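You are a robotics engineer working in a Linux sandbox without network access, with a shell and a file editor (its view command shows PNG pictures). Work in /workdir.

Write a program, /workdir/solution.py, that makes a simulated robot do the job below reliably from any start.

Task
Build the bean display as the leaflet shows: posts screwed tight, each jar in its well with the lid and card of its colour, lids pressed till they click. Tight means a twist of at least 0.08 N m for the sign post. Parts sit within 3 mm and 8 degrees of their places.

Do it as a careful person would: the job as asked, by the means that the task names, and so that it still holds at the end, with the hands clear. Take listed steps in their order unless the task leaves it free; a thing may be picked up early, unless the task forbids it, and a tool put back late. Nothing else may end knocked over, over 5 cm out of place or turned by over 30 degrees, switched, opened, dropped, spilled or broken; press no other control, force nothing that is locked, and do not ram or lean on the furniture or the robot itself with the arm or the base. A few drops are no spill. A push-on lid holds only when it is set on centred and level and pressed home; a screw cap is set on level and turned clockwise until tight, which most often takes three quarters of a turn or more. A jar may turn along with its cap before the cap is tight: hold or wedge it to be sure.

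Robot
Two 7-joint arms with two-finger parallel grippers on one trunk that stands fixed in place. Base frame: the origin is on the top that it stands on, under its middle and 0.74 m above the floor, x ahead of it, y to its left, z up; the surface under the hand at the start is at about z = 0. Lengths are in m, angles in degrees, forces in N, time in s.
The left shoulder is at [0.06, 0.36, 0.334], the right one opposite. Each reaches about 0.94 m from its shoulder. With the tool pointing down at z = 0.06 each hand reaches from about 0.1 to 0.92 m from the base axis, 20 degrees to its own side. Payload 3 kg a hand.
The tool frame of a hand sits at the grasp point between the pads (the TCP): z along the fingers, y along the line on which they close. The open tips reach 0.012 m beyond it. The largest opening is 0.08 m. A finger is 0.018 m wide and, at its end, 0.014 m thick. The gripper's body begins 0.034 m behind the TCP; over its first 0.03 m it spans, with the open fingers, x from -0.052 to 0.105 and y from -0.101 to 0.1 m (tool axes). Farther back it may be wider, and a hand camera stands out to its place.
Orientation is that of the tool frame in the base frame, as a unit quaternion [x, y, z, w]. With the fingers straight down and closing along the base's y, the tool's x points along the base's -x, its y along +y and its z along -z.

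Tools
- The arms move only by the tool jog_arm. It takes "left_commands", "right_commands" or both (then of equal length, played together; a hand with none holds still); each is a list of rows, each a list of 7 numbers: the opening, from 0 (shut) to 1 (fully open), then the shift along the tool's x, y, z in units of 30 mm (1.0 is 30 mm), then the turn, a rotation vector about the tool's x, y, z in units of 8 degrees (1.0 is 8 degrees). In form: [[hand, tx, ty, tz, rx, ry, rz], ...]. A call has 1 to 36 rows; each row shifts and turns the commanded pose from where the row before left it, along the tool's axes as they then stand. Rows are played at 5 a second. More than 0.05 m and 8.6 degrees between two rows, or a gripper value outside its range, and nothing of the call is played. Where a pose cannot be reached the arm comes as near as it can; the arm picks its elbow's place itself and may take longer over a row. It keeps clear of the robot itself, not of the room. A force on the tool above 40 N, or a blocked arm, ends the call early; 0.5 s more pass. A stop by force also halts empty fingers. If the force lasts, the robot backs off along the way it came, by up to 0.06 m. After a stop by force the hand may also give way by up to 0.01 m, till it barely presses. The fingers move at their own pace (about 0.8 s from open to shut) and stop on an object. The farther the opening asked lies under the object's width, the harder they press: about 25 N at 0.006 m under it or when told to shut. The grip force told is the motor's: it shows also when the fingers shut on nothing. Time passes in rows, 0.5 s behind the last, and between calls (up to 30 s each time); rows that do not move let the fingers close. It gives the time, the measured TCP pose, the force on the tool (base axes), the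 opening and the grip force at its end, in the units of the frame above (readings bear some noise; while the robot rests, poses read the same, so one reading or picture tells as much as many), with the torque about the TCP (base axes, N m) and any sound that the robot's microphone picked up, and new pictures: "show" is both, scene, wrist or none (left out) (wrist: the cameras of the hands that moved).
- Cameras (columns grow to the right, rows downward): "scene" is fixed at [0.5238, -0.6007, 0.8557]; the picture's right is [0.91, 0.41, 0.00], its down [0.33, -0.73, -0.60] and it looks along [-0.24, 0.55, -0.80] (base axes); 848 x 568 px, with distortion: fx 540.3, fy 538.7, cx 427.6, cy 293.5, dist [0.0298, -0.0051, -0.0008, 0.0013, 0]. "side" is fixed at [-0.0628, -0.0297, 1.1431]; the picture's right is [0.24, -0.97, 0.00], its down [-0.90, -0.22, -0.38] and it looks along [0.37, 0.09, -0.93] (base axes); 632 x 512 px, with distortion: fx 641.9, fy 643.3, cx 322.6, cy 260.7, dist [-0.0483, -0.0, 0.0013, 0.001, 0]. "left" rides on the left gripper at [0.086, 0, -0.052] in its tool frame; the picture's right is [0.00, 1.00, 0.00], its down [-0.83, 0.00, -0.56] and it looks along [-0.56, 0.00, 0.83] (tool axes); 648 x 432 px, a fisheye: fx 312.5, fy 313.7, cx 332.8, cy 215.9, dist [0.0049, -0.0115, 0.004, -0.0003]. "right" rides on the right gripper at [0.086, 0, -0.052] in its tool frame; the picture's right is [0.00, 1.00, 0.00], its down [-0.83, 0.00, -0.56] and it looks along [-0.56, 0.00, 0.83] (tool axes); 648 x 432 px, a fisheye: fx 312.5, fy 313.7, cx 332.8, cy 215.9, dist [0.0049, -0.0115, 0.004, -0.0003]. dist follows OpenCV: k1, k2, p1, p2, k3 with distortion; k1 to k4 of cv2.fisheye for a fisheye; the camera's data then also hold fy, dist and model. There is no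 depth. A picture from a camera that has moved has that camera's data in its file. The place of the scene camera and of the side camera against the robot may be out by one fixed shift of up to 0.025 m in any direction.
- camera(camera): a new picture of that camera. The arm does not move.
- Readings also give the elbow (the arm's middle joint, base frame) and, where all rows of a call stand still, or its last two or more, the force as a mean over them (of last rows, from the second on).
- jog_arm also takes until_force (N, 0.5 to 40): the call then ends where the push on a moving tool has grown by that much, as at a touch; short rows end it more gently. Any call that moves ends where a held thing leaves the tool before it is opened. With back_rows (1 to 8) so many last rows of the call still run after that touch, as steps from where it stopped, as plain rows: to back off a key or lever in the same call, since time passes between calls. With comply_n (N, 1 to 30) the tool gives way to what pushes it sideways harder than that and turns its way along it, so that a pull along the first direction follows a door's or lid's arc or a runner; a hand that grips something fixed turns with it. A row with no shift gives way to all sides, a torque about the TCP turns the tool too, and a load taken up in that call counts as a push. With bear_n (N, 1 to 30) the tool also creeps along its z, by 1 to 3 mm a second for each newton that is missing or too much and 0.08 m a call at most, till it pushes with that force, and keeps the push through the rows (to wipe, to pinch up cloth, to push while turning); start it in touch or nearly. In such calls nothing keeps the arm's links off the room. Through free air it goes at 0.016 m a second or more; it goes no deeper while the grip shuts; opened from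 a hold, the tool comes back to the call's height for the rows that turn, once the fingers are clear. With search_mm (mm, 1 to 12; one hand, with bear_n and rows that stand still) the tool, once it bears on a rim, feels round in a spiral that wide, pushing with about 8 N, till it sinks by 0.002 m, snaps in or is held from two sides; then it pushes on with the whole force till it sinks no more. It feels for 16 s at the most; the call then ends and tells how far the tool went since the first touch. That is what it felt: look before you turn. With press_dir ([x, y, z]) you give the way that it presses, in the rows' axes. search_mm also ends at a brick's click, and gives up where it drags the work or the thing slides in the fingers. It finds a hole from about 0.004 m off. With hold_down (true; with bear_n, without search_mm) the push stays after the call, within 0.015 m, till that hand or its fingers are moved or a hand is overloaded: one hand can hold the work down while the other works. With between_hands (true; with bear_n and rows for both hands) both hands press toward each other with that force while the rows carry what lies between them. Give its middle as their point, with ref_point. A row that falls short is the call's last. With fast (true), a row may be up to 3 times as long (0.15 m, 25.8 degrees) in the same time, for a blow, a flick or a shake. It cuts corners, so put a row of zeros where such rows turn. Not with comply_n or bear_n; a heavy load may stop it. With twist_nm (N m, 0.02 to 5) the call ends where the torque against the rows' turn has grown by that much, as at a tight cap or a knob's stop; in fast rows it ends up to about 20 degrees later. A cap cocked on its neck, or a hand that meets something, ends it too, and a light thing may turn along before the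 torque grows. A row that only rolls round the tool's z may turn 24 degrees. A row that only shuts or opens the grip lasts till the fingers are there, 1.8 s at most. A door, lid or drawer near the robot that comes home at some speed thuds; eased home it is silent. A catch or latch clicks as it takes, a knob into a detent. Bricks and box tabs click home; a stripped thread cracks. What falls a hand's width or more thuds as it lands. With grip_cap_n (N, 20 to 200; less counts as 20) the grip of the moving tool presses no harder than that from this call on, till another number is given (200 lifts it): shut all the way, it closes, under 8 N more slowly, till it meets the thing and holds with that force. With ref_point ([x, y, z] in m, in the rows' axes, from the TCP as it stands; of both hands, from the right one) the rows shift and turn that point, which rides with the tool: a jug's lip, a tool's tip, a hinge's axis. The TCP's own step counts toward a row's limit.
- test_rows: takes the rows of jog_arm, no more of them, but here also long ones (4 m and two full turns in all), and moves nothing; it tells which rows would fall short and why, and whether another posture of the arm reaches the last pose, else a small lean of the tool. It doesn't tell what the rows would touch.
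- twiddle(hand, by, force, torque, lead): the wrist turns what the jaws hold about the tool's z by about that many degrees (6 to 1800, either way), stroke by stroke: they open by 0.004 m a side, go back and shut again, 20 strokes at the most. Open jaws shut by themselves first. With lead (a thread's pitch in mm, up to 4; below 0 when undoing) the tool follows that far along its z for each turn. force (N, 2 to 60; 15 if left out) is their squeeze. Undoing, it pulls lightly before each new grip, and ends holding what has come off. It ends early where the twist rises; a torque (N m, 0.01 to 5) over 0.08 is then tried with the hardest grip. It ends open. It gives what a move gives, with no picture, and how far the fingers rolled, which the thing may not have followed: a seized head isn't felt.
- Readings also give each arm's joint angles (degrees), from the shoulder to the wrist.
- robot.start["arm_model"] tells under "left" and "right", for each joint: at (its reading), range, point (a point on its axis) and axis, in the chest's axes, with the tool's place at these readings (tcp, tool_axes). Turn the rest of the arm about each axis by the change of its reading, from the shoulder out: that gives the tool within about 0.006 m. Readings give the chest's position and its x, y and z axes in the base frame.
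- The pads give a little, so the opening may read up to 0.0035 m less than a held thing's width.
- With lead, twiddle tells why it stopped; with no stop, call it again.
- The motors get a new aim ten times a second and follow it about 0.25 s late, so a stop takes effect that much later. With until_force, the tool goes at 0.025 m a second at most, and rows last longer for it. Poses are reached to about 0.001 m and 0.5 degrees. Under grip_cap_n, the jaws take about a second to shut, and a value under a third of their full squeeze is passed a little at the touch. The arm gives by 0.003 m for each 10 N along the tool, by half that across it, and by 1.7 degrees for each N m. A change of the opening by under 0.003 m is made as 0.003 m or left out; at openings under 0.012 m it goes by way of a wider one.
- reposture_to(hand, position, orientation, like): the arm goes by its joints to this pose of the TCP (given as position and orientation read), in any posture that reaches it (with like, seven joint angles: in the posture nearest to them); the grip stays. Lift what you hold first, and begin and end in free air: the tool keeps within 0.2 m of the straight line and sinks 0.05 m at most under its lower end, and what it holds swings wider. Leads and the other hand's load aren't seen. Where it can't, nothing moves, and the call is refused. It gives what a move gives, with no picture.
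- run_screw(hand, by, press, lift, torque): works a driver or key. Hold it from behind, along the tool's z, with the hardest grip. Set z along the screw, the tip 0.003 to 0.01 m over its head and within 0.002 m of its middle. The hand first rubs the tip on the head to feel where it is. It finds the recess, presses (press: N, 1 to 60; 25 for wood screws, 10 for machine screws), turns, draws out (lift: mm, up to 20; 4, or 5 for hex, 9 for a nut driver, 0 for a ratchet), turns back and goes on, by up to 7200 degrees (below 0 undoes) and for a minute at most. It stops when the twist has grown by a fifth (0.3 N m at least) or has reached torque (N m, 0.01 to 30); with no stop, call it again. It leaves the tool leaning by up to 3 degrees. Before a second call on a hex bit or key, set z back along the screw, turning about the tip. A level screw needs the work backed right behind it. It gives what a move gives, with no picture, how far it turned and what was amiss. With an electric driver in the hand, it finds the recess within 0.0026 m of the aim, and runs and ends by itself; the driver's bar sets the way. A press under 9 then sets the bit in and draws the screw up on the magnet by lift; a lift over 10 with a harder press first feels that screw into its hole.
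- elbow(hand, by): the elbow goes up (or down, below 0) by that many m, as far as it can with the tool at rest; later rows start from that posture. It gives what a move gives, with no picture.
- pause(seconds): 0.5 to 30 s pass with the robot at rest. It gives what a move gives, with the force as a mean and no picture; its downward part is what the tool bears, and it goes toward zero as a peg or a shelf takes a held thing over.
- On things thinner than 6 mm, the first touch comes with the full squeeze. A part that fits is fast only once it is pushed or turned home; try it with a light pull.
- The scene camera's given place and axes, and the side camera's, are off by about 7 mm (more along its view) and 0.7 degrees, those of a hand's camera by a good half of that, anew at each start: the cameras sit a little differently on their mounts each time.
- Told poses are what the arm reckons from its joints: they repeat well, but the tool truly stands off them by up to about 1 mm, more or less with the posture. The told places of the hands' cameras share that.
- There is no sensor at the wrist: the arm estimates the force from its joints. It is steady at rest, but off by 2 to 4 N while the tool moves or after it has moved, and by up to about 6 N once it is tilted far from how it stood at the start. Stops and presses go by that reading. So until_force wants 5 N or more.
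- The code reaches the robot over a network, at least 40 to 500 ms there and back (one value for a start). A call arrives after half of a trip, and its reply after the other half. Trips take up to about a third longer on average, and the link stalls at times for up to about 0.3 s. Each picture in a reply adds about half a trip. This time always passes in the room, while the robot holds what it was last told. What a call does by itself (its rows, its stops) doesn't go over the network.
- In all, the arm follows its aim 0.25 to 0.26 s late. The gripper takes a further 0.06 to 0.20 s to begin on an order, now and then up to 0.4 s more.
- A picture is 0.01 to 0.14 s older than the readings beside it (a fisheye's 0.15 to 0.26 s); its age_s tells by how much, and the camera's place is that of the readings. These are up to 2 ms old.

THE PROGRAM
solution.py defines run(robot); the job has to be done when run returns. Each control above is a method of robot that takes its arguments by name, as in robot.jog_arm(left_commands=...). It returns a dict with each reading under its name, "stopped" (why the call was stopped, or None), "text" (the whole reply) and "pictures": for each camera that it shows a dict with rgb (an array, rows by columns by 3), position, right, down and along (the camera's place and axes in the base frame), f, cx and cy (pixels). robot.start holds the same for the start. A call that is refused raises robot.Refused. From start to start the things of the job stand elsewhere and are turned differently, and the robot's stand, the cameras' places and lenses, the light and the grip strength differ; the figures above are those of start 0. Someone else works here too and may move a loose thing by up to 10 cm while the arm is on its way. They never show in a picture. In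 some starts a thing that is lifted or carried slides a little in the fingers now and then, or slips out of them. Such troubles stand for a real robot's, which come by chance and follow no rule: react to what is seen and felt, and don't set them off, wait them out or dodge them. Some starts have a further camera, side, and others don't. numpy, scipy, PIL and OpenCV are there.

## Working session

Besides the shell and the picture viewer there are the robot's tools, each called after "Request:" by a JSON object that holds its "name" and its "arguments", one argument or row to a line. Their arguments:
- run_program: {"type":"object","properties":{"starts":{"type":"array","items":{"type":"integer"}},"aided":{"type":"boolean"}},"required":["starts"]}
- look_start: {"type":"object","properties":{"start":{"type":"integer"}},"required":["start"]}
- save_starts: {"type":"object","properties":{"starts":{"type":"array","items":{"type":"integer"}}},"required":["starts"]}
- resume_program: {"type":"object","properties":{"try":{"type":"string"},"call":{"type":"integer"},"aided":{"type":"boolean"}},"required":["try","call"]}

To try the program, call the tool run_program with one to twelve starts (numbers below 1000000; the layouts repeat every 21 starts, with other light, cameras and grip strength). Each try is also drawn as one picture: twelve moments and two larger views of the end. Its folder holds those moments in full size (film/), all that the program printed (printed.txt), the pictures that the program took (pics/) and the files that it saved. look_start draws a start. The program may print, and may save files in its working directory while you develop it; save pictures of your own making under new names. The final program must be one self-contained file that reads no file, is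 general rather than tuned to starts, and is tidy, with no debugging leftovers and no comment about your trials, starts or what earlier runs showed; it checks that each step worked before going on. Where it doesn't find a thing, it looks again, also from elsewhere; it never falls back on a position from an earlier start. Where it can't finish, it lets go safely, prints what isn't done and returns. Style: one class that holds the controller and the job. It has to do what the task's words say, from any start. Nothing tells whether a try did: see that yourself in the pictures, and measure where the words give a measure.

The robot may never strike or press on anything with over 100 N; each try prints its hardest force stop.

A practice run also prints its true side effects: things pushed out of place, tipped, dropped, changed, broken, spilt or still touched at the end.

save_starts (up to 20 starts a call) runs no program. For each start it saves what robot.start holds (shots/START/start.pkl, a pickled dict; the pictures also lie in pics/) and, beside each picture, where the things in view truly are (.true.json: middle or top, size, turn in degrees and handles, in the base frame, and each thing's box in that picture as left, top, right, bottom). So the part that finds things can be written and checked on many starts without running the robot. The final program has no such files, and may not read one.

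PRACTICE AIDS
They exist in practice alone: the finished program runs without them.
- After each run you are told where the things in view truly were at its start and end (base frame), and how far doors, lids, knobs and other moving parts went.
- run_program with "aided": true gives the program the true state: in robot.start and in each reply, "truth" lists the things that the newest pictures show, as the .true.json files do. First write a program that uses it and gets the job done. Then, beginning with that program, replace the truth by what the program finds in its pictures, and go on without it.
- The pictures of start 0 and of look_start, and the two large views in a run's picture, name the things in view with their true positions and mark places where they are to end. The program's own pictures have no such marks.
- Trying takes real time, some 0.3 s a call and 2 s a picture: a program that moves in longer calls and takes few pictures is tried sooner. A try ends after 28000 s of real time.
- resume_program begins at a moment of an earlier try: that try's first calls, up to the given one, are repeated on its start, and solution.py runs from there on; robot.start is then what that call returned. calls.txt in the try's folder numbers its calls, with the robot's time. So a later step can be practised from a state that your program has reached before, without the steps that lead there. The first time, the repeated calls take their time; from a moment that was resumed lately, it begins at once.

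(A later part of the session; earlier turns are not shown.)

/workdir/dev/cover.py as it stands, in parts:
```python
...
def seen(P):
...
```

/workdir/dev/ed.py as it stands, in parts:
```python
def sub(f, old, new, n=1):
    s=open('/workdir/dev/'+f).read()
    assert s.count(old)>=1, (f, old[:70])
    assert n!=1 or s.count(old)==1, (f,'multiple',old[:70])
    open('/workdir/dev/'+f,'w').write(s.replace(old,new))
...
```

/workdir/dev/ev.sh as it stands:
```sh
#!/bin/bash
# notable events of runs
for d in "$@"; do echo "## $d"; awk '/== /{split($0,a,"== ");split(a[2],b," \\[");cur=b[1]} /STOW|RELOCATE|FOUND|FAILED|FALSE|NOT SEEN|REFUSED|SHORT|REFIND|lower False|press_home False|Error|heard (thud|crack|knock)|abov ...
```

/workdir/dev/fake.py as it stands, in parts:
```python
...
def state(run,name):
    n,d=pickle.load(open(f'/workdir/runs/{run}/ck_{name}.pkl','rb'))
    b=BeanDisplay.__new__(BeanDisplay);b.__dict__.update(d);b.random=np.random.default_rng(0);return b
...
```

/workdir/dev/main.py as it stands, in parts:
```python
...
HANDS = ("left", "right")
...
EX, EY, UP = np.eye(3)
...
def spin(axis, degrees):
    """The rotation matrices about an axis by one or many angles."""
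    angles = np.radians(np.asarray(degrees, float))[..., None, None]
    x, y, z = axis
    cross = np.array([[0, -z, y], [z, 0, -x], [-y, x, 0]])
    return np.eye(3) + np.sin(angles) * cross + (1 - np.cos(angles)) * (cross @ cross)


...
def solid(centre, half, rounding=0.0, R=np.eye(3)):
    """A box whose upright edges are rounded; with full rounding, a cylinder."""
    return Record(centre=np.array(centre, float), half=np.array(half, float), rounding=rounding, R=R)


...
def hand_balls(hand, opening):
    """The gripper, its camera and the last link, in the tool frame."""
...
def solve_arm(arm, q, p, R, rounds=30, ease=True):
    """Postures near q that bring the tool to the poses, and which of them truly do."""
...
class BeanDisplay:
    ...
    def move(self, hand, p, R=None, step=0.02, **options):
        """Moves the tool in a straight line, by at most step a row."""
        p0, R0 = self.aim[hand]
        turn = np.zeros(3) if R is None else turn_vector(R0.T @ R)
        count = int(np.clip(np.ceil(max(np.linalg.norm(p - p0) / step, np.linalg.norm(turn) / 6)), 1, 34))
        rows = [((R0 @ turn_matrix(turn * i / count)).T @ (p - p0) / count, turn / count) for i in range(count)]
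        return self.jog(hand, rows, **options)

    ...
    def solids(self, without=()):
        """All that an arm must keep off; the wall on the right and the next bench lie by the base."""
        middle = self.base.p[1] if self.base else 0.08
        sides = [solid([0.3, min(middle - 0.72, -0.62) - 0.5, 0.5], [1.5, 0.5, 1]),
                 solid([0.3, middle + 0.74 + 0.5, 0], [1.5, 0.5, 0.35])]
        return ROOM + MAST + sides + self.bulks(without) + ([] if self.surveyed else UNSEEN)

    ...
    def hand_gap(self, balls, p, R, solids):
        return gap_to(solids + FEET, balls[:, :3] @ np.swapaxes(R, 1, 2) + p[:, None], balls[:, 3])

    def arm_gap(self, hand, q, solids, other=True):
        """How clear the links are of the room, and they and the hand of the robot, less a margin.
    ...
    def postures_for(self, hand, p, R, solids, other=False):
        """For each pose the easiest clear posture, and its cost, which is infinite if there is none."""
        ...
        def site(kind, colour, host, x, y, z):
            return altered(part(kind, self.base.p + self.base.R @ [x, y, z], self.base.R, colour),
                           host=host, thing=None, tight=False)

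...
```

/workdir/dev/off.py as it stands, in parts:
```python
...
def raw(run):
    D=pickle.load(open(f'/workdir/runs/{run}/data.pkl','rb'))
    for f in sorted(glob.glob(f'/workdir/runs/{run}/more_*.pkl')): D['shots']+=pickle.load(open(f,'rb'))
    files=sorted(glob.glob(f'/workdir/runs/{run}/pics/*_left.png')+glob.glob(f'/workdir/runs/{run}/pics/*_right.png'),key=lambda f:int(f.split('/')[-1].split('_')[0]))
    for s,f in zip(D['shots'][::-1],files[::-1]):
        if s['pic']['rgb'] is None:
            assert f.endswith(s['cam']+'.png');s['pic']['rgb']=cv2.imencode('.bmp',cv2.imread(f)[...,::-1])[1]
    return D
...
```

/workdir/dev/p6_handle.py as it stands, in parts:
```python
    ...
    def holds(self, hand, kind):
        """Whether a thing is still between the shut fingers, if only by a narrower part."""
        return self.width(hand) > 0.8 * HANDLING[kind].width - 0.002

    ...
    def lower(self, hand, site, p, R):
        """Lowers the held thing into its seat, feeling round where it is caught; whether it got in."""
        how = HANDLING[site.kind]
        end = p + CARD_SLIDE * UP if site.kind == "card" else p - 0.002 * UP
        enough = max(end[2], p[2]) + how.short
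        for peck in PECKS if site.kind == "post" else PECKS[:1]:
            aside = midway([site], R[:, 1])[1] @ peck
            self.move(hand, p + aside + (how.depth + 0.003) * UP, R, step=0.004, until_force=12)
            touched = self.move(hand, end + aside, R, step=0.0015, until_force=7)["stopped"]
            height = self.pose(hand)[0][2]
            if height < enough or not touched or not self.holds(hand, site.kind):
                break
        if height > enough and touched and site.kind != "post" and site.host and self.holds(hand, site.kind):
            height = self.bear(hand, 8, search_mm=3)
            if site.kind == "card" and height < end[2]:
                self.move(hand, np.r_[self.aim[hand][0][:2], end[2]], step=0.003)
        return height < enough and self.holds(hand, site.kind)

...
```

Request:
{"name": "run_program", "arguments": {
  "starts": [75,76,77,78,79,80,81,82,83,84],
  "aided": true
}}

```text
start 75: the program ran to its end; ended at 1428 s after 627 calls; force stops 0; side effects: none; picture: runs/034_start75/film.png
truly, at the start (base frame, m): house blend jar middle [0.457, 0.09, 0.031], turned 124.0 degrees; house blend card middle [0.35, -0.543, 0.028], turned -63.0 degrees; highland coffee jar middle [0.456, -0.114, 0.031], turned 12.0 degrees; highland coffee card middle [0.314, -0.472, 0.028], turned -63.0 degrees; filter coffee jar middle [0.449, -0.031, 0.031], turned 24.0 degrees; filter coffee card middle [0.4, -0.518, 0.028], turned -63.0 degrees; valley coffee jar middle [0.142, 0.233, 0.031], turned 55.0 degrees; valley coffee card middle [0.364, -0.447, 0.028], turned -63.0 degrees; brass finial middle [0.078, 0.048, 0.013], turned 120.0 degrees; brass finial middle [0.119, -0.145, 0.013],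 turned -122.0 degrees; header sign middle [0.375, -0.192, 0.023], turned -90.0 degrees; jar lid middle [0.23, -0.498, 0.008], turned 72.0 degrees; jar lid middle [0.127, -0.212, 0.008], turned 47.0 degrees; jar lid middle [0.222, -0.415, 0.008], turned -14.0 degrees; jar lid middle [0.445, -0.233, 0.008], turned -41.0 degrees; sign post middle [0.32, 0.148, 0.09], turned -105.0 degrees
truly, at the end (base frame, m): house blend jar middle [0.264, -0.028, 0.045], turned 67.0 degrees; house blend card middle [0.213, -0.031, 0.037], turned -87.0 degrees; highland coffee jar middle [0.269, -0.111, 0.045], turned 13.0 degrees; highland coffee card middle [0.217, -0.115, 0.037], turned 93.0 degrees; filter coffee jar middle [0.271, -0.196, 0.045], turned 27.0 degrees; filter coffee card middle [0.221, -0.199, 0.037], turned 93.0 degrees; valley coffee jar middle [0.276, -0.281, 0.045], turned 156.0 degrees; valley coffee card middle [0.226, -0.283, 0.037], turned 92.0 degrees; brass finial middle [0.302, 0.012, 0.181], turned -27.0 degrees; brass finial middle [0.318, -0.317, 0.181], turned -74.0 degrees; header sign middle [0.311, -0.153, 0.146], turned -87.0 degrees; jar lid middle [0.264, -0.028, 0.074], turned -91.0 degrees; jar lid middle [0.269, -0.111, 0.074], turned 63.0 degrees; jar lid middle [0.271, -0.196, 0.074], turned 64.0 degrees; jar lid middle [0.276, -0.281, 0.074], turned 141.0 degrees; sign post middle [0.302, 0.012, 0.1], turned -114.0 degrees
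146 pics; 627 calls; cpu 180 clock 1427.7 MB 221

start 76: the program ran to its end; ended at 1306 s after 579 calls; force stops 0; side effects: none; picture: runs/034_start76/film.png
truly, at the start (base frame, m): house blend jar middle [0.509, 0.275, 0.031], turned -98.0 degrees; house blend card middle [0.31, -0.359, 0.028], turned -90.0 degrees; highland coffee jar middle [0.089, -0.038, 0.031], turned 169.0 degrees; highland coffee card middle [0.31, -0.279, 0.028], turned -90.0 degrees; filter coffee jar middle [0.319, 0.236, 0.031], turned -143.0 degrees; filter coffee card middle [0.366, -0.359, 0.028], turned -90.0 degrees; valley coffee jar middle [0.066, 0.187, 0.031], turned -122.0 degrees; valley coffee card middle [0.366, -0.279, 0.028], turned -90.0 degrees; brass finial middle [0.485, 0.022, 0.013], turned 95.0 degrees; brass finial middle [0.206, 0.257, 0.013], turned 137.0 degrees; header sign middle [0.387, -0.034, 0.023], turned -91.0 degrees; jar lid middle [0.491, -0.339, 0.008], turned -136.0 degrees; jar lid middle [0.451, -0.082, 0.008], turned -129.0 degrees; jar lid middle [0.217, -0.303, 0.008], turned -55.0 degrees; jar lid middle [0.277, -0.502, 0.008], turned -155.0 degrees; sign post middle [0.41, 0.268, 0.09], turned -81.0 degrees
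truly, at the end (base frame, m): house blend jar middle [0.26, 0.108, 0.045], turned -83.0 degrees; house blend card middle [0.208, 0.107, 0.037], turned 90.0 degrees; highland coffee jar middle [0.259, 0.024, 0.045], turned -161.0 degrees; highland coffee card middle [0.208, 0.022, 0.037], turned -90.0 degrees; filter coffee jar middle [0.26, -0.061, 0.045], turned -158.0 degrees; filter coffee card middle [0.209, -0.061, 0.037], turned -90.0 degrees; valley coffee jar middle [0.26, -0.146, 0.045], turned -2.0 degrees; valley coffee card middle [0.209, -0.145, 0.037], turned -90.0 degrees; brass finial middle [0.301, -0.184, 0.181], turned 5.0 degrees; brass finial middle [0.3, 0.146, 0.181], turned 47.0 degrees; header sign middle [0.3, -0.02, 0.146], turned -90.0 degrees; jar lid middle [0.26, 0.108, 0.074], turned -62.0 degrees; jar lid middle [0.259, 0.024, 0.074], turned -98.0 degrees; jar lid middle [0.26, -0.061, 0.074], turned -21.0 degrees; jar lid middle [0.26, -0.146, 0.074], turned -35.0 degrees; sign post middle [0.3, -0.184, 0.1], turned -129.0 degrees
139 pics; 579 calls; cpu 142 clock 1306.1 MB 220

start 77: the program ran to its end; ended at 1584 s after 689 calls; force stops 0; side effects: none; picture: runs/034_start77/film.png
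truly, at the start (base frame, m): house blend jar middle [0.459, 0.264, 0.031], turned 85.0 degrees; house blend card middle [0.26, -0.5, 0.028], turned -87.0 degrees; highland coffee jar middle [0.168, 0.101, 0.031], turned -90.0 degrees; highland coffee card middle [0.255, -0.42, 0.028], turned -87.0 degrees; filter coffee jar middle [0.298, 0.077, 0.031], turned 69.0 degrees; filter coffee card middle [0.316, -0.497, 0.028], turned -87.0 degrees; valley coffee jar middle [0.109, 0.178, 0.031], turned -22.0 degrees; valley coffee card middle [0.311, -0.417, 0.028], turned -87.0 degrees; brass finial middle [0.323, 0.238, 0.013], turned -107.0 degrees; brass finial middle [0.463, -0.085, 0.013], turned -127.0 degrees; header sign middle [0.379, -0.091, 0.023], turned -89.0 degrees; jar lid middle [0.454, -0.263, 0.008], turned -14.0 degrees; jar lid middle [0.442, -0.166, 0.008], turned 104.0 degrees; jar lid middle [0.138, -0.584, 0.008], turned 71.0 degrees; jar lid middle [0.396, -0.436, 0.008], turned -135.0 degrees; sign post middle [0.452, 0.071, 0.09], turned -83.0 degrees
truly, at the end (base frame, m): house blend jar middle [0.266, -0.028, 0.045], turned 58.0 degrees; house blend card middle [0.215, -0.031, 0.037], turned -87.0 degrees; highland coffee jar middle [0.27, -0.111, 0.045], turned -147.0 degrees; highland coffee card middle [0.218, -0.114, 0.037], turned -87.0 degrees; filter coffee jar middle [0.274, -0.195, 0.045], turned 57.0 degrees; filter coffee card middle [0.222, -0.199, 0.037], turned 93.0 degrees; valley coffee jar middle [0.278, -0.28, 0.045], turned 70.0 degrees; valley coffee card middle [0.226, -0.282, 0.037], turned -88.0 degrees; brass finial middle [0.304, 0.013, 0.181], turned 137.0 degrees; brass finial middle [0.319, -0.316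, 0.181], turned 160.0 degrees; header sign middle [0.311, -0.153, 0.146], turned -88.0 degrees; jar lid middle [0.266, -0.028, 0.074], turned -102.0 degrees; jar lid middle [0.27, -0.111, 0.074], turned 76.0 degrees; jar lid middle [0.274, -0.195, 0.074], turned 163.0 degrees; jar lid middle [0.278, -0.28, 0.074], turned -12.0 degrees; sign post middle [0.304, 0.013, 0.1], turned -94.0 degrees
160 pics; 688 calls; cpu 220 clock 1584.1 MB 219

start 78: the program ran to its end; ended at 1464 s after 619 calls; force stops 0; side effects: none; picture: runs/034_start78/film.png
truly, at the start (base frame, m): house blend jar middle [0.072, 0.206, 0.031], turned 126.0 degrees; house blend card middle [0.315, -0.192, 0.028], turned -93.0 degrees; highland coffee jar middle [0.198, 0.549, 0.031], turned -61.0 degrees; highland coffee card middle [0.32, -0.112, 0.028], turned -93.0 degrees; filter coffee jar middle [0.311, 0.567, 0.031], turned -155.0 degrees; filter coffee card middle [0.371, -0.195, 0.028], turned -93.0 degrees; valley coffee jar middle [0.291, 0.432, 0.031], turned 19.0 degrees; valley coffee card middle [0.376, -0.115, 0.028], turned -93.0 degrees; brass finial middle [0.525, 0.46, 0.013], turned -102.0 degrees; brass finial middle [0.476, 0.084, 0.013], turned -21.0 degrees; header sign middle [0.349, 0.128, 0.023], turned -91.0 degrees; jar lid middle [0.164, -0.163, 0.008], turned -153.0 degrees; jar lid middle [0.462, 0.21, 0.008], turned 119.0 degrees; jar lid middle [0.251, -0.235, 0.008], turned 7.0 degrees; jar lid middle [0.452, -0.108, 0.008], turned -111.0 degrees; sign post middle [0.421, 0.407, 0.09], turned -58.0 degrees
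truly, at the end (base frame, m): house blend jar middle [0.265, 0.258, 0.045], turned 50.0 degrees; house blend card middle [0.214, 0.259, 0.037], turned 88.0 degrees; highland coffee jar middle [0.262, 0.174, 0.045], turned -150.0 degrees; highland coffee card middle [0.212, 0.175, 0.037], turned -92.0 degrees; filter coffee jar middle [0.261, 0.089, 0.045], turned 129.0 degrees; filter coffee card middle [0.209, 0.09, 0.037], turned -92.0 degrees; valley coffee jar middle [0.258, 0.007, 0.045], turned -153.0 degrees; valley coffee card middle [0.207, 0.007, 0.037], turned 88.0 degrees; brass finial middle [0.297, -0.035, 0.181], turned 167.0 degrees; brass finial middle [0.307, 0.296, 0.181], turned 37.0 degrees; header sign middle [0.301, 0.131, 0.146], turned -92.0 degrees; jar lid middle [0.265, 0.258, 0.074], turned 56.0 degrees; jar lid middle [0.262, 0.174, 0.074], turned 134.0 degrees; jar lid middle [0.261, 0.089, 0.074], turned -25.0 degrees; jar lid middle [0.258, 0.007, 0.074], turned -159.0 degrees; sign post middle [0.297, -0.035, 0.1], turned -103.0 degrees
140 pics; 616 calls; cpu 229 clock 1464.4 MB 211

start 79: the program ran to its end; ended at 1456 s after 627 calls; force stops 0; side effects: none; picture: runs/034_start79/film.png
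truly, at the start (base frame, m): house blend jar middle [0.17, 0.256, 0.031], turned -122.0 degrees; house blend card middle [0.351, -0.505, 0.028], turned -89.0 degrees; highland coffee jar middle [0.093, -0.111, 0.031], turned -126.0 degrees; highland coffee card middle [0.349, -0.425, 0.028], turned -89.0 degrees; filter coffee jar middle [0.218, 0.086, 0.031], turned -147.0 degrees; filter coffee card middle [0.407, -0.504, 0.028], turned -89.0 degrees; valley coffee jar middle [0.087, 0.053, 0.031], turned 84.0 degrees; valley coffee card middle [0.405, -0.424, 0.028], turned -89.0 degrees; brass finial middle [0.396, -0.18, 0.013], turned -76.0 degrees; brass finial middle [0.455, -0.107, 0.013], turned -56.0 degrees; header sign middle [0.358, -0.17, 0.023], turned -90.0 degrees; jar lid middle [0.242, -0.558, 0.008], turned -174.0 degrees; jar lid middle [0.412, -0.332, 0.008], turned -86.0 degrees; jar lid middle [0.251, -0.428, 0.008], turned -15.0 degrees; jar lid middle [0.382, -0.622, 0.008], turned -175.0 degrees; sign post middle [0.43, 0.057, 0.09], turned -96.0 degrees
truly, at the end (base frame, m): house blend jar middle [0.26, -0.026, 0.045], turned -60.0 degrees; house blend card middle [0.21, -0.03, 0.037], turned -87.0 degrees; highland coffee jar middle [0.264, -0.112, 0.045], turned -138.0 degrees; highland coffee card middle [0.214, -0.115, 0.037], turned 93.0 degrees; filter coffee jar middle [0.27, -0.195, 0.045], turned -43.0 degrees; filter coffee card middle [0.219, -0.198, 0.037], turned 93.0 degrees; valley coffee jar middle [0.274, -0.277, 0.045], turned 173.0 degrees; valley coffee card middle [0.224, -0.282, 0.037], turned -87.0 degrees; brass finial middle [0.317, -0.315, 0.181], turned -13.0 degrees; brass finial middle [0.299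, 0.014, 0.181], turned 22.0 degrees; header sign middle [0.308, -0.151, 0.146], turned -87.0 degrees; jar lid middle [0.26, -0.026, 0.074], turned 56.0 degrees; jar lid middle [0.264, -0.112, 0.074], turned -68.0 degrees; jar lid middle [0.27, -0.195, 0.074], turned 47.0 degrees; jar lid middle [0.274, -0.277, 0.074], turned -83.0 degrees; sign post middle [0.317, -0.316, 0.1], turned -120.0 degrees
145 pics; 627 calls; cpu 188 clock 1455.8 MB 213

start 80: the program ran to its end; ended at 1484 s after 622 calls; force stops 0; side effects: none; picture: runs/034_start80/film.png
truly, at the start (base frame, m): house blend jar middle [0.286, 0.271, 0.031], turned 128.0 degrees; house blend card middle [0.261, -0.351, 0.028], turned -88.0 degrees; highland coffee jar middle [0.542, 0.294, 0.031], turned 151.0 degrees; highland coffee card middle [0.259, -0.271, 0.028], turned -88.0 degrees; filter coffee jar middle [0.131, 0.071, 0.031], turned -125.0 degrees; filter coffee card middle [0.317, -0.349, 0.028], turned -88.0 degrees; valley coffee jar middle [0.195, 0.23, 0.031], turned 57.0 degrees; valley coffee card middle [0.315, -0.269, 0.028], turned -88.0 degrees; brass finial middle [0.447, 0.065, 0.013], turned -65.0 degrees; brass finial middle [0.274, 0.424, 0.013], turned 25.0 degrees; header sign middle [0.367, -0.01, 0.023], turned -86.0 degrees; jar lid middle [0.458, -0.378, 0.008], turned 6.0 degrees; jar lid middle [0.441, 0.155, 0.008], turned 93.0 degrees; jar lid middle [0.166, -0.264, 0.008], turned 33.0 degrees; jar lid middle [0.448, -0.215, 0.008], turned 2.0 degrees; sign post middle [0.412, 0.322, 0.09], turned -87.0 degrees
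truly, at the end (base frame, m): house blend jar middle [0.259, 0.108, 0.045], turned -126.0 degrees; house blend card middle [0.208, 0.106, 0.037], turned 90.0 degrees; highland coffee jar middle [0.258, 0.023, 0.045], turned 135.0 degrees; highland coffee card middle [0.208, 0.023, 0.037], turned 90.0 degrees; filter coffee jar middle [0.257, -0.06, 0.045], turned -124.0 degrees; filter coffee card middle [0.207, -0.061, 0.037], turned -90.0 degrees; valley coffee jar middle [0.258, -0.145, 0.045], turned 130.0 degrees; valley coffee card middle [0.208, -0.145, 0.037], turned 90.0 degrees; brass finial middle [0.298, -0.185, 0.181], turned -5.0 degrees; brass finial middle [0.299, 0.145, 0.181], turned -8.0 degrees; header sign middle [0.298, -0.019, 0.146], turned -90.0 degrees; jar lid middle [0.259, 0.108, 0.074], turned 116.0 degrees; jar lid middle [0.258, 0.023, 0.074], turned 93.0 degrees; jar lid middle [0.257, -0.06, 0.074], turned 108.0 degrees; jar lid middle [0.258, -0.145, 0.074], turned 106.0 degrees; sign post middle [0.298, -0.185, 0.1], turned -132.0 degrees
149 pics; 622 calls; cpu 215 clock 1484.2 MB 224

start 81: the program ran to its end; ended at 1574 s after 651 calls; force stops 0; side effects: none; picture: runs/034_start81/film.png
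truly, at the start (base frame, m): house blend jar middle [0.14, 0.176, 0.031], turned -15.0 degrees; house blend card middle [0.328, -0.454, 0.028], turned -92.0 degrees; highland coffee jar middle [0.493, 0.327, 0.031], turned 127.0 degrees; highland coffee card middle [0.33, -0.374, 0.028], turned -92.0 degrees; filter coffee jar middle [0.451, 0.116, 0.031], turned -111.0 degrees; filter coffee card middle [0.384, -0.455, 0.028], turned -92.0 degrees; valley coffee jar middle [0.242, 0.32, 0.031], turned -136.0 degrees; valley coffee card middle [0.386, -0.375, 0.028], turned -92.0 degrees; brass finial middle [0.403, -0.168, 0.013], turned -47.0 degrees; brass finial middle [0.514, 0.182, 0.013], turned 161.0 degrees; header sign middle [0.358, -0.07, 0.023], turned -90.0 degrees; jar lid middle [0.468, -0.492, 0.008], turned 121.0 degrees; jar lid middle [0.459, -0.086, 0.008], turned 61.0 degrees; jar lid middle [0.094, -0.081, 0.008], turned 164.0 degrees; jar lid middle [0.415, -0.233, 0.008], turned 84.0 degrees; sign post middle [0.277, 0.234, 0.09], turned -56.0 degrees
truly, at the end (base frame, m): house blend jar middle [0.258, 0.055, 0.045], turned 16.0 degrees; house blend card middle [0.207, 0.056, 0.037], turned -90.0 degrees; highland coffee jar middle [0.257, -0.028, 0.045], turned 88.0 degrees; highland coffee card middle [0.207, -0.028, 0.037], turned -90.0 degrees; filter coffee jar middle [0.259, -0.112, 0.045], turned -125.0 degrees; filter coffee card middle [0.208, -0.112, 0.037], turned 90.0 degrees; valley coffee jar middle [0.258, -0.196, 0.045], turned -76.0 degrees; valley coffee card middle [0.208, -0.196, 0.037], turned -90.0 degrees; brass finial middle [0.298, 0.095, 0.181], turned -2.0 degrees; brass finial middle [0.298, -0.235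, 0.181], turned 146.0 degrees; header sign middle [0.298, -0.07, 0.146], turned -90.0 degrees; jar lid middle [0.258, 0.055, 0.074], turned -74.0 degrees; jar lid middle [0.257, -0.028, 0.074], turned 92.0 degrees; jar lid middle [0.259, -0.112, 0.074], turned -137.0 degrees; jar lid middle [0.258, -0.196, 0.074], turned -156.0 degrees; sign post middle [0.298, 0.095, 0.1], turned -65.0 degrees
153 pics; 651 calls; cpu 181 clock 1573.6 MB 213

start 82: the program ran to its end; ended at 1370 s after 587 calls; force stops 0; side effects: none; picture: runs/034_start82/film.png
truly, at the start (base frame, m): house blend jar middle [0.455, 0.442, 0.031], turned -170.0 degrees; house blend card middle [0.323, -0.331, 0.028], turned -85.0 degrees; highland coffee jar middle [0.435, 0.076, 0.031], turned -96.0 degrees; highland coffee card middle [0.317, -0.252, 0.028], turned -85.0 degrees; filter coffee jar middle [0.282, 0.457, 0.031], turned 78.0 degrees; filter coffee card middle [0.379, -0.327, 0.028], turned -85.0 degrees; valley coffee jar middle [0.257, 0.329, 0.031], turned -68.0 degrees; valley coffee card middle [0.372, -0.247, 0.028], turned -85.0 degrees; brass finial middle [0.377, 0.384, 0.013], turned -11.0 degrees; brass finial middle [0.15, 0.215, 0.013], turned -34.0 degrees; header sign middle [0.351, 0.048, 0.023], turned -90.0 degrees; jar lid middle [0.113, -0.226, 0.008], turned 41.0 degrees; jar lid middle [0.427, -0.001, 0.008], turned 78.0 degrees; jar lid middle [0.465, -0.236, 0.008], turned -109.0 degrees; jar lid middle [0.474, -0.105, 0.008], turned -102.0 degrees; sign post middle [0.444, 0.356, 0.09], turned -87.0 degrees
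truly, at the end (base frame, m): house blend jar middle [0.259, 0.155, 0.045], turned 114.0 degrees; house blend card middle [0.208, 0.157, 0.037], turned 90.0 degrees; highland coffee jar middle [0.258, 0.071, 0.045], turned -92.0 degrees; highland coffee card middle [0.207, 0.073, 0.037], turned -90.0 degrees; filter coffee jar middle [0.259, -0.013, 0.045], turned 48.0 degrees; filter coffee card middle [0.207, -0.011, 0.037], turned 90.0 degrees; valley coffee jar middle [0.258, -0.097, 0.045], turned -129.0 degrees; valley coffee card middle [0.207, -0.095, 0.037], turned -90.0 degrees; brass finial middle [0.297, -0.134, 0.181], turned -132.0 degrees; brass finial middle [0.299, 0.195, 0.181], turned -49.0 degrees; header sign middle [0.299, 0.031, 0.146], turned -90.0 degrees; jar lid middle [0.259, 0.155, 0.074], turned -109.0 degrees; jar lid middle [0.258, 0.071, 0.074], turned 64.0 degrees; jar lid middle [0.259, -0.013, 0.074], turned -137.0 degrees; jar lid middle [0.258, -0.097, 0.074], turned 78.0 degrees; sign post middle [0.298, -0.135, 0.1], turned -145.0 degrees
138 pics; 587 calls; cpu 146 clock 1369.7 MB 231

start 83: the program ran to its end; ended at 1605 s after 691 calls; force stops 0; side effects: none; picture: runs/034_start83/film.png
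truly, at the start (base frame, m): house blend jar middle [0.113, 0.159, 0.031], turned 83.0 degrees; house blend card middle [0.25, -0.345, 0.028], turned -96.0 degrees; highland coffee jar middle [0.306, 0.513, 0.031], turned -30.0 degrees; highland coffee card middle [0.258, -0.265, 0.028], turned -96.0 degrees; filter coffee jar middle [0.183, 0.292, 0.031], turned -20.0 degrees; filter coffee card middle [0.306, -0.35, 0.028], turned -96.0 degrees; valley coffee jar middle [0.263, 0.42, 0.031], turned 37.0 degrees; valley coffee card middle [0.314, -0.271, 0.028], turned -96.0 degrees; brass finial middle [0.405, 0.183, 0.013], turned -33.0 degrees; brass finial middle [0.427, -0.077, 0.013], turned -3.0 degrees; header sign middle [0.358, 0.03, 0.023], turned -90.0 degrees; jar lid middle [0.035, -0.202, 0.008], turned 139.0 degrees; jar lid middle [0.433, 0.089, 0.008], turned -132.0 degrees; jar lid middle [0.564, -0.309, 0.008], turned 176.0 degrees; jar lid middle [0.397, -0.234, 0.008], turned 130.0 degrees; sign post middle [0.377, 0.334, 0.09], turned -111.0 degrees
truly, at the end (base frame, m): house blend jar middle [0.26, 0.156, 0.045], turned 63.0 degrees; house blend card middle [0.209, 0.158, 0.037], turned 90.0 degrees; highland coffee jar middle [0.26, 0.073, 0.045], turned -120.0 degrees; highland coffee card middle [0.209, 0.074, 0.037], turned 90.0 degrees; filter coffee jar middle [0.26, -0.012, 0.045], turned 85.0 degrees; filter coffee card middle [0.209, -0.011, 0.037], turned 90.0 degrees; valley coffee jar middle [0.26, -0.094, 0.045], turned -158.0 degrees; valley coffee card middle [0.209, -0.094, 0.037], turned 90.0 degrees; brass finial middle [0.3, 0.196, 0.181], turned -53.0 degrees; brass finial middle [0.3, -0.134, 0.181], turned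 -63.0 degrees; header sign middle [0.3, 0.031, 0.146], turned -90.0 degrees; jar lid middle [0.26, 0.156, 0.074], turned 4.0 degrees; jar lid middle [0.26, 0.073, 0.074], turned -117.0 degrees; jar lid middle [0.26, -0.012, 0.074], turned -124.0 degrees; jar lid middle [0.26, -0.094, 0.074], turned -176.0 degrees; sign post middle [0.3, -0.134, 0.1], turned -138.0 degrees
158 pics; 688 calls; cpu 249 clock 1605.1 MB 231

start 84: the program ran to its end; ended at 1417 s after 597 calls; force stops 0; side effects: none; picture: runs/034_start84/film.png
truly, at the start (base frame, m): house blend jar middle [0.485, 0.402, 0.031], turned -29.0 degrees; house blend card middle [0.324, -0.302, 0.028], turned -81.0 degrees; highland coffee jar middle [0.268, 0.288, 0.031], turned -107.0 degrees; highland coffee card middle [0.312, -0.222, 0.028], turned -81.0 degrees; filter coffee jar middle [0.125, 0.231, 0.031], turned 135.0 degrees; filter coffee card middle [0.379, -0.293, 0.028], turned -81.0 degrees; valley coffee jar middle [0.26, 0.372, 0.031], turned 139.0 degrees; valley coffee card middle [0.367, -0.214, 0.028], turned -81.0 degrees; brass finial middle [0.446, -0.16, 0.013], turned 174.0 degrees; brass finial middle [0.038, 0.186, 0.013], turned 157.0 degrees; header sign middle [0.368, 0.029, 0.023], turned -93.0 degrees; jar lid middle [0.185, -0.341, 0.008], turned 98.0 degrees; jar lid middle [0.552, 0.316, 0.008], turned 25.0 degrees; jar lid middle [0.505, -0.338, 0.008], turned -21.0 degrees; jar lid middle [0.448, -0.093, 0.008], turned -93.0 degrees; sign post middle [0.381, 0.325, 0.09], turned -82.0 degrees
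truly, at the end (base frame, m): house blend jar middle [0.26, 0.157, 0.045], turned -120.0 degrees; house blend card middle [0.208, 0.157, 0.037], turned -90.0 degrees; highland coffee jar middle [0.258, 0.074, 0.045], turned -123.0 degrees; highland coffee card middle [0.208, 0.073, 0.037], turned -91.0 degrees; filter coffee jar middle [0.258, -0.01, 0.045], turned -152.0 degrees; filter coffee card middle [0.207, -0.01, 0.037], turned -91.0 degrees; valley coffee jar middle [0.257, -0.096, 0.045], turned 5.0 degrees; valley coffee card middle [0.206, -0.094, 0.037], turned -91.0 degrees; brass finial middle [0.3, 0.195, 0.181], turned -138.0 degrees; brass finial middle [0.297, -0.134, 0.181], turned 141.0 degrees; header sign middle [0.297, 0.032, 0.146], turned -91.0 degrees; jar lid middle [0.26, 0.157, 0.074], turned -53.0 degrees; jar lid middle [0.258, 0.074, 0.074], turned -20.0 degrees; jar lid middle [0.258, -0.01, 0.074], turned 38.0 degrees; jar lid middle [0.257, -0.096, 0.074], turned 102.0 degrees; sign post middle [0.3, 0.196, 0.1], turned -72.0 degrees
141 pics; 597 calls; cpu 175 clock 1417.0 MB 214
```

```bash
cd /workdir; dev/ev.sh $(cd runs; ls -d 034*) | grep -v "(True,)" | cut -c1-140
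```

```text
## 034_start75
:   REFIND BASE [-6.3 -8.6 -0.1] 2.6747263614005394
## 034_start76
## 034_start77
:   REFIND BASE [-6.5 -8.4  0. ] 2.476331391441818
yellow jar:   [145] REFUSED reposture_to it found no way there; nothing moved right [-28.25 -15.61  90.22 139.77  16.32  72.04  -9.63] [ 0.2
yellow lid:   NOT SEEN IN [0.3 1.2 5.4]
yellow lid:   STOW
yellow lid:   CARRY_OUT FAILED
## 034_start78
post: #25 finish v2 m0.87 c2.00 d[-0.   0.7  3.7] r0.1 lean0.1
yellow lid:   [366] REFUSED reposture_to it found no way there; nothing moved left [ 81.01 -18.46  55.12 167.69 -43.74  88.39 -63.62] [0.08 
yellow lid:   [367] REFUSED reposture_to it found no way there; nothing moved left [ 81.01 -18.46  55.12 167.69 -43.74  88.39 -63.62] [0.08 
yellow lid:   [367] REFUSED reposture_to it found no way there; nothing moved left [ 79.76 -12.48  54.96 166.69 -46.27  89.8  -58.96] [0.08 
## 034_start79
:   REFIND BASE [-7.5 -7.5  0.1] 2.325523929886453
red jar:   RELOCATE red jar
red jar:   FOUND [-34.  -49.6   0. ] lean 0.0 0.0
red jar:   CARRY_OUT FAILED
## 034_start80
post:   STOW
post:   RELOCATE post
post:   FOUND [-0.5 -1.3  0. ] lean 0.0 0.61
post:   CARRY_OUT FAILED
post: #31 take_aim v2 m0.85 c1.28 d[ 0.2  2.5 18.5] r0.2 lean0.2 TRUE[-0.9  0.3 -0.8] t0
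green lid:   NOT SEEN IN [3.5 2.6 3.3]
## 034_start81
green jar:   RELOCATE green jar
green jar:   FOUND [-53.5   2.8   0. ] lean 0.0 0.0
green jar:   CARRY_OUT FAILED
green jar:   STOW
green jar:   RELOCATE green jar
green jar:   FOUND [-15.5  17.7   0. ] lean 0.0 0.0
green jar:   CARRY_OUT FAILED
green jar: #63 take_aim v2 m0.94 c2.00 d[  0.9   0.1 -27.9] r0.2 lean0.2 TRUE[-0.2  1.7  1.1] t0
red card:   [422] lower False off [ 1.3 -0.9 16. ] F [-0.5 -0.6  3.9] w 0.0
red card:   STOW
red card:   RELOCATE red card
red card:   FOUND [-0.6 -0.2 14. ] lean 0.0 0.89
red card:   CARRY_OUT FAILED
## 034_start82
## 034_start83
red jar:   TRAVEL FAILED right () [  69.   19.    0.  126.   -0.   34. -186.] from [  46.   16.   31.  131.  -14.   37. -160.] mate [ 40. 
red jar:   STOW
red jar:   RELOCATE red jar
red jar:   FOUND [-62.    1.3  25.4] lean 90.0 0.0
red jar:   CARRY_OUT FAILED
yellow card:   [515] REFUSED reposture_to it found no way there; nothing moved right [ 103.85  -21.86   57.07  166.9   -44.07   75.65 -110.3
yellow card:   [516] REFUSED reposture_to it found no way there; nothing moved right [ 103.85  -21.86   57.07  166.9   -44.07   75.65 -110.3
yellow card:   [517] REFUSED reposture_to it found no way there; nothing moved right [ 103.85  -21.86   57.07  166.9   -44.07   75.65 -110.3
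finial:   STOW
finial:   RELOCATE finial
finial:   FOUND [-83.4 -72.8  10. ] lean 90.0 0.0
finial:   CARRY_OUT FAILED
## 034_start84
yellow jar:   RELOCATE yellow jar
yellow jar:   FOUND [ 0.9 -0.5  0. ] lean 0.0 1.0
```

View /workdir/runs/034_start80/film.png

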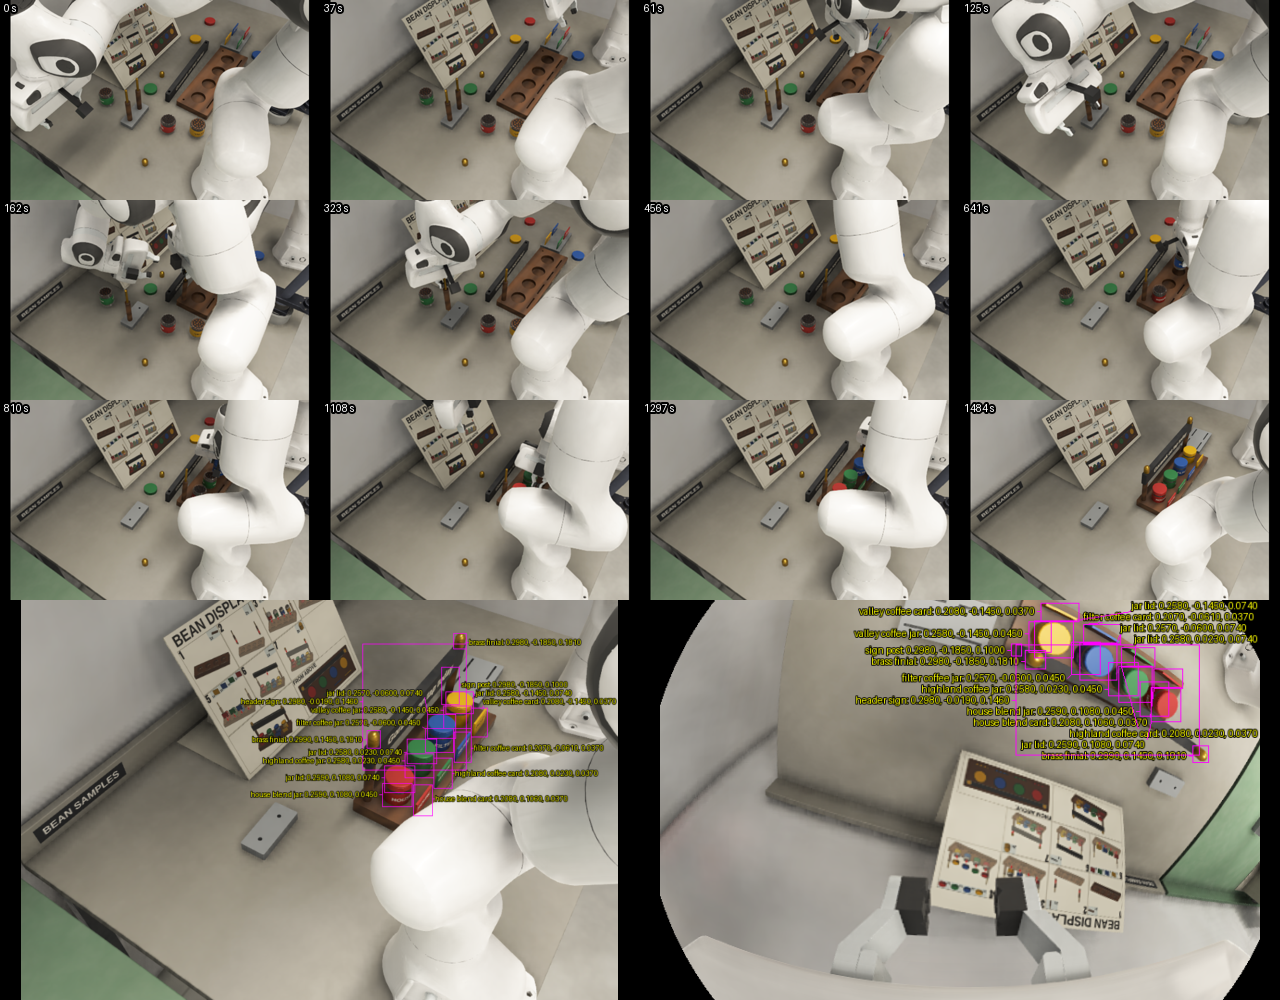

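```bash
cd /workdir && grep -B7 -A16 "NOT SEEN" runs/034_start77/log.txt | cut -c1-170; echo; grep -B7 -A4 "NOT SEEN" runs/034_start80/log.txt | cut -c1-170; echo; grep -B6 -A2 "lower False" runs/034_start81/log.txt | cut -c1-170; echo; grep -B5 -A2 "RELOCATE" runs/034_start84/log.txt | cut -c1-170
```

```text
-- ckpt 248 == yellow lid [ 395.5 -436.8    0. ] -> [ 276.6 -279.7   66. ] right pitch 30 grip [ 0.   7.  17.4] cost 6.2 t=662 cpu=89
      #64 confirms yellow lid m0.83 c1.00 d[0.1 0.1 0. ] r[0. 0. 0.]
   TRAVEL FAILED left (True,) [ 45.   6.  37. 138. -74.  27. 106.] from [ 40. -35.   0.  95.   0.  85.  -0.] mate [ 38. -12.  -8. 168. -22.  52. -14.]
      #66 take_aim v2 m0.89 c1.23 d[ 0.  -0.  -0.1] r0.5 lean0.5 TRUE[ 0.3 -0.   0.9] t0
   [270] jog_arm right stopped in row 9 (right hand): FORCE [ 280.4 -271.4   87.6] [ 0.6 -0.1  2.4]
   [270] lower True off [-0.1  1.2  4.3] F [ 0.6 -0.1  2.4] w 0.051
      #68 seen_in v2 m0.92 c1.14 d[-0.1 -0.3  1. ] r13.3 lean13.3 TRUE[ 0.1  0.5 -0.9] t11
   NOT SEEN IN [0.3 1.2 5.4]
   STOW
      #70 track_base base m0.50 c0.05 d[-0.4  0.6  0. ] r[ 0.    0.   -0.04]
      #70 take_aim v2 m0.92 c1.45 d[ 0.2 -0.  -0.4] r0.4 lean0.4 TRUE[ 0.4  0.3 -0.6] t3
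   [287] jog_arm right stopped in row 11 (right hand): FORCE [ 401.8 -435.8   19.2] [-0.1 -1.4  1.5]
   [287] lower True off [0.6 0.8 1. ] F [-0.1 -1.4  1.5] w 0.051
      #72 track_base base m0.00 c0.00 d[0. 0. 0.] r[0. 0. 0.]
      #72 seen_in v2 m0.91 c1.02 d[-0.1 -0.  -0.5] r0.4 lean0.3 TRUE[-0.3  0.  -0. ] t2
   CARRY_OUT FAILED
-- ckpt 291 == yellow lid [ 395.6 -436.7    0. ] -> [ 276.6 -279.7   66. ] right pitch -30 grip [-0.  -7.  17.4] cost 6.7 t=753 cpu=105
      #73 confirms yellow lid m0.86 c1.00 d[-1.   1.6  0. ] r[0. 0. 0.]
      #75 take_aim v2 m0.88 c1.41 d[0.1 0.  0.8] r0.1 lean0.1 TRUE[-0.2  0.2 -0.8] t0
   [314] jog_arm right stopped in row 11 (right hand): FORCE [ 280.5 -273.4   85. ] [0.9 1.5 2.2]
   [314] lower True off [ 0.7 -0.1  2. ] F [0.9 1.5 2.2] w 0.0513
      #77 seen_in v2 m0.83 c1.04 d[-0.4 -0.6 -0.1] r0.0 lean0.1 TRUE[ 0.2  1.5 -0.4] t0
   [317] heard snap
   [319] bear 16 {} sank -1.6 went [ 0.2 -0.2 -1.5] F [1.2 0.1 0.6]

      #82 confirms green lid m0.98 c1.00 d[0.4 0.2 0. ] r[0. 0. 0.]
      #84 take_aim v2 m0.90 c1.39 d[0.6 0.  0.1] r0.7 lean0.9 TRUE[-0.9  0.6  0.5] t0
   [345] jog_arm left stopped in row 7 (left hand): FORCE [259.8  22.4  90.5] [-2.4  0.3  2.1]
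       {'clock': 941.4, 'the left tool went since the first touch': [0.0018, 0.0006, 0.0001]}
   [348] bear 8 {'search_mm': 3} sank -6.8 went [ 3.5  1.9 -4.5] F [-4.2 -1.2  2.9]
   [348] lower True off [3.5 2.  3.2] F [-4.2 -1.2  2.9] w 0.0508
      #86 seen_in v2 m0.92 c0.95 d[-0.4  0.2  0. ] r0.3 lean0.2 TRUE[-1.2  0.2 -0.2] t0
   NOT SEEN IN [3.5 2.6 3.3]
      #88 take_aim v2 m0.83 c1.48 d[0.4 0.  0.3] r0.7 lean0.8 TRUE[-1.   0.1 -0.5] t0
   [361] jog_arm left stopped in row 11 (left hand): FORCE [259.8  22.3  83.8] [-0.9 -1.1  1.6]
   [361] lower True off [0.7 0.3 1.4] F [-0.9 -1.1  1.6] w 0.0508
      #90 seen_in v2 m0.89 c1.29 d[-0.6  0.1  0.5] r0.7 lean1.1 TRUE[-0.5 -0.9 -0.7] t1

      #97 finish v2 m0.99 c1.88 d[-1.1  0.3  0. ] r0.8 lean0.8 TRUE[-0.1 -0.5  0.5] t0
-- ckpt 396 == red card [ 328.1 -454.3    5. ] -> [207.1  56.   14. ] right pitch -15 grip [ -0. -22.  44.] cost 5.7 t=1030 cpu=125
      #98 confirms red card m1.00 c1.00 d[-0.2  1.1  0. ] r[0.   0.   0.28]
      #100 take_aim v2 m0.67 c1.32 d[ 0.2 -0.2  0.6] r0.2 lean0.1 TRUE[-0.6 -0.5 -1. ] t0
   [421] jog_arm right stopped in row 3 (right hand): the held thing left the tool [207.6  32.6  89.6] [-0.5  0.2  2.3]
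   [422] jog_arm right stopped in row 15 (right hand): FORCE [208.2  33.1  73.8] [-0.5 -0.6  3.9]
   [422] lower False off [ 1.3 -0.9 16. ] F [-0.5 -0.6  3.9] w 0.0
   STOW
   RELOCATE red card

   [179] lower True off [ 0.   0.2 -0.6] F [-0.7 -0.7  0.5] w 0.0507
      #45 track_base base m0.75 c0.13 d[0.1 1.4 0. ] r[ 0.    0.   -0.03]
      #45 seen_in v2 m1.00 c1.00 d[ 0.1 -0.2 -0. ] r0.1 lean0.1 TRUE[ 0.9 -0.2  0.3] t0
      #47 track_base base m0.96 c0.26 d[ 0.3 -1.3  0. ] r[ 0.   0.  -0.1]
      #47 finish v2 m0.00 c0.00 d[0. 0. 0.] r0.0 lean0.0 TRUE[ 0.8 -0.4 -0.3] t0
   RELOCATE yellow jar
      #49 confirms yellow jar m1.00 c0.60 d[ 0.9 -0.5  0. ] r[0. 0. 0.]
      #49 review finial m1.00 c2.00 d[0.4 0.4 0. ] r[0. 0. 0.]
```

```bash
cd /workdir/dev && python3 - <<'E'
from ed import *
sub('p6_handle.py','''            self.move(hand, p + aside + (how.depth + 0.003) * UP, R, step=0.004, until_force=12)
            touched''','''            self.move(hand, p + aside + (how.depth + 0.003) * UP, R, step=0.004, until_force=12)
            if not self.holds(hand, site.kind):
                return False
            touched''')
E
cat > t.py <<'E'
from off import *
for run in('029_start18','029_start20'):
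    D=raw(run);seen={}
    for i,s in enumerate(D['shots']):
        for u in s['truth'] or []:
            if u['name'].split()[-1] in('card','sign'):
                k=(tuple(np.round(u['centre'],2)),u['tilt'])
                if seen.get(u['name'])!=k: print(run,i,u['name'],u['centre'],u['tilt'],u['yaw']);seen[u['name']]=k
E
python3 t.py; grep -h "left the tool" ../runs/03[24]*/log.txt ../runs/02[789]*/log.txt | cut -c1-150
```

```text
029_start18 0 house blend card [0.328, -0.454, 0.028] 0 -92.0
029_start18 0 highland coffee card [0.33, -0.374, 0.028] 0 -92.0
029_start18 0 filter coffee card [0.384, -0.455, 0.028] 0 -92.0
029_start18 0 valley coffee card [0.386, -0.375, 0.028] 0 -92.0
029_start18 0 header sign [0.358, -0.07, 0.023] 0 -90.0
029_start18 20 house blend card [0.329, -0.454, 0.028] 1 -91.0
029_start18 23 house blend card [0.328, -0.454, 0.028] 0 -91.0
029_start18 23 highland coffee card [0.466, -0.264, 0.002] 90 -41.0
029_start18 26 filter coffee card [0.378, -0.454, 0.018] 90 -82.0
029_start18 29 valley coffee card [0.294, -0.281, 0.002] 90 176.0
029_start18 56 header sign [0.299, -0.071, 0.051] 0 -90.0
029_start20 0 house blend card [0.25, -0.345, 0.028] 0 -96.0
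029_start20 0 highland coffee card [0.258, -0.265, 0.028] 0 -96.0
029_start20 0 filter coffee card [0.306, -0.35, 0.028] 0 -96.0
029_start20 0 valley coffee card [0.314, -0.271, 0.028] 0 -96.0
029_start20 0 header sign [0.358, 0.03, 0.023] 0 -90.0
029_start20 20 house blend card [0.196, -0.347, 0.002] 90 -152.0
029_start20 26 filter coffee card [0.277, -0.315, 0.039] 0 -99.0
029_start20 56 header sign [0.357, 0.034, 0.009] 90 -91.0
   [82] jog_arm right stopped in row 10 (right hand): the held thing left the tool [321.8 149.  207. ] [ 0.1 -1.  -0.5]
   [177] jog_arm right stopped in row 11 (right hand): the held thing left the tool [167.8  99.5 105.6] [-0.8 -0.7 -0.3]
   [282] jog_arm left stopped in row 11 (left hand): the held thing left the tool [298.9  77.9 111.8] [-1.2  0.8  0.1]
   [136] jog_arm right stopped in row 9 (right hand): the held thing left the tool [126.  229.4  93.1] [-0.4  0.  -1.9]
   [98] jog_arm left stopped in row 10 (left hand): the held thing left the tool [413.2 322.9 208.4] [-0.6  0.7 -0.6]
   [237] jog_arm left stopped in row 10 (left hand): the held thing left the tool [438.2 326.8 100.4] [ 0.2 -1.   0.1]
   [421] jog_arm right stopped in row 3 (right hand): the held thing left the tool [207.6  32.6  89.6] [-0.5  0.2  2.3]
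   [231] reposture_to right stopped (right hand): the held thing left the tool [175.1 153.9 148.1] [ 1.   1.8 -1.2]
   [609] jog_arm right stopped in row 10 (right hand): the held thing left the tool [404.9 183.2  69.4] [-0.6  0.7 -2. ]
   [180] jog_arm left stopped in row 11 (left hand): the held thing left the tool [291.8 432.  112.8] [ 0.4 -0.4  0.3]
   [444] jog_arm right stopped in row 6 (right hand): the held thing left the tool [359.4  50.1  79.2] [-0.2  0.4 -0.1]
   [515] reposture_to left stopped (left hand): the held thing left the tool [414.2   0.5 169.1] [ 0.3 -0.8  0.9]
   [81] jog_arm left stopped in row 9 (left hand): the held thing left the tool [404.2 130.6 201.7] [ 1.1 -1.1  0.6]
   [500] jog_arm left stopped in row 7 (left hand): the held thing left the tool [174.2 -87.9  80. ] [1.  0.7 1.2]
```

```bash
cd /workdir && cp -r dev dev_034 && rm -rf dev_034/out
cd dev && cat > t.py <<'E'
from fake import *
b=state('034_start80','end')
print(b.arms['right'].limits)
S=[solid([.42,0,-.5],[.5,1.5,.5])]+b.solids()[1:]
for y in(-.7,-.62,-.55,-.2,-.16,-.12,.12,.16,.2):
    out=[]
    for h in HANDS:
        for flip in(0,180):
            row=''
            for a in range(-45,46,15):
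                R=spin(UP,a)@np.array([[0,1,0],[0,0,1],[1,0,0]]).T@spin(UP,flip)
                p=np.array([-.08-.018,y,.002])
                q,c=b.postures_for(h,(p-.069*R[:,2])[None],R[None],S)
                q2,ok=solve_arm(b.arms[h],q,p[None],R[None],12,ease=False)
                g=b.hand_gap(hand_balls(h,.02),p[None],R[None],S)[0];ag=b.arm_gap(h,q2,S,False)[0]
                row+=f' {c[0]:4.1f}'+('' if ok[0] else 'k')+('' if g>0 else 'g')+('' if ag>0 else 'a') if np.isfinite(c[0]) else '    -'
            out.append(f'{h[0]}{flip:3d}{row}')
    print(y,' | '.join(out))
E
python3 t.py
```

```text
[[-164.  -99. -164.    6. -164.  -33. -209.]
 [ 164.   99.  164.  174.  164.  179.  119.]]
-0.7 l  0    -    -    -    -    -    -    - | l180    -    -    -    -    -    -    - | r  0  2.9g  3.8    -    -    -    -    - | r180  2.9  3.8g    -    -    -    -    -
-0.62 l  0    -    -    -    -    -    -    - | l180    -    -    -    -    -    -    - | r  0    -  4.4    -    -    -    -    - | r180    -  4.4    -    -    -    -    -
-0.55 l  0    -    -    -    -    -    -    - | l180    -    -    -    -    -    -    - | r  0  3.1g    -    -    -    -    -    - | r180    -    -    -    -    -    -    -
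-0.2 l  0    -  3.5    -    -    -    -    - | l180    -  3.5    -    -    -    -    - | r  0  2.6g    -    -    -    -    -  2.1ga | r180  2.6    -    -    -    -    -  2.1ga
-0.16 l  0    -  3.7    -    -    -    -    - | l180    -  3.6    -    -    -    -    - | r  0  3.1g  4.5    -    -    -    -    - | r180  3.1  4.5    -    -    -    -    -
-0.12 l  0  4.1ga  4.1a    -    -    -    -    - | l180  4.1a  4.1a    -    -    -    -    - | r  0  3.6g  4.5    -    -    -  3.7    - | r180  3.6  4.5    -    -    -  3.7    -
0.12 l  0    -  3.7    -    -    -  4.5  3.6 | l180    -  3.7    -    -    -  4.5  3.6g | r  0    -    -    -    -    -  4.1a  4.1a | r180    -    -    -    -    -  4.1a  4.1ga
0.16 l  0    -    -    -    -    -  4.5  3.2 | l180    -    -    -    -    -  4.5  3.2g | r  0    -    -    -    -    -  3.6    - | r180    -    -    -    -    -  3.7    -
0.2 l  0  3.2ga    -    -    -    -    -  2.6 | l180  3.2ga    -    -    -    -    -  2.6g | r  0    -    -    -    -    -  3.5    - | r180    -    -    -    -    -  3.5    -
```

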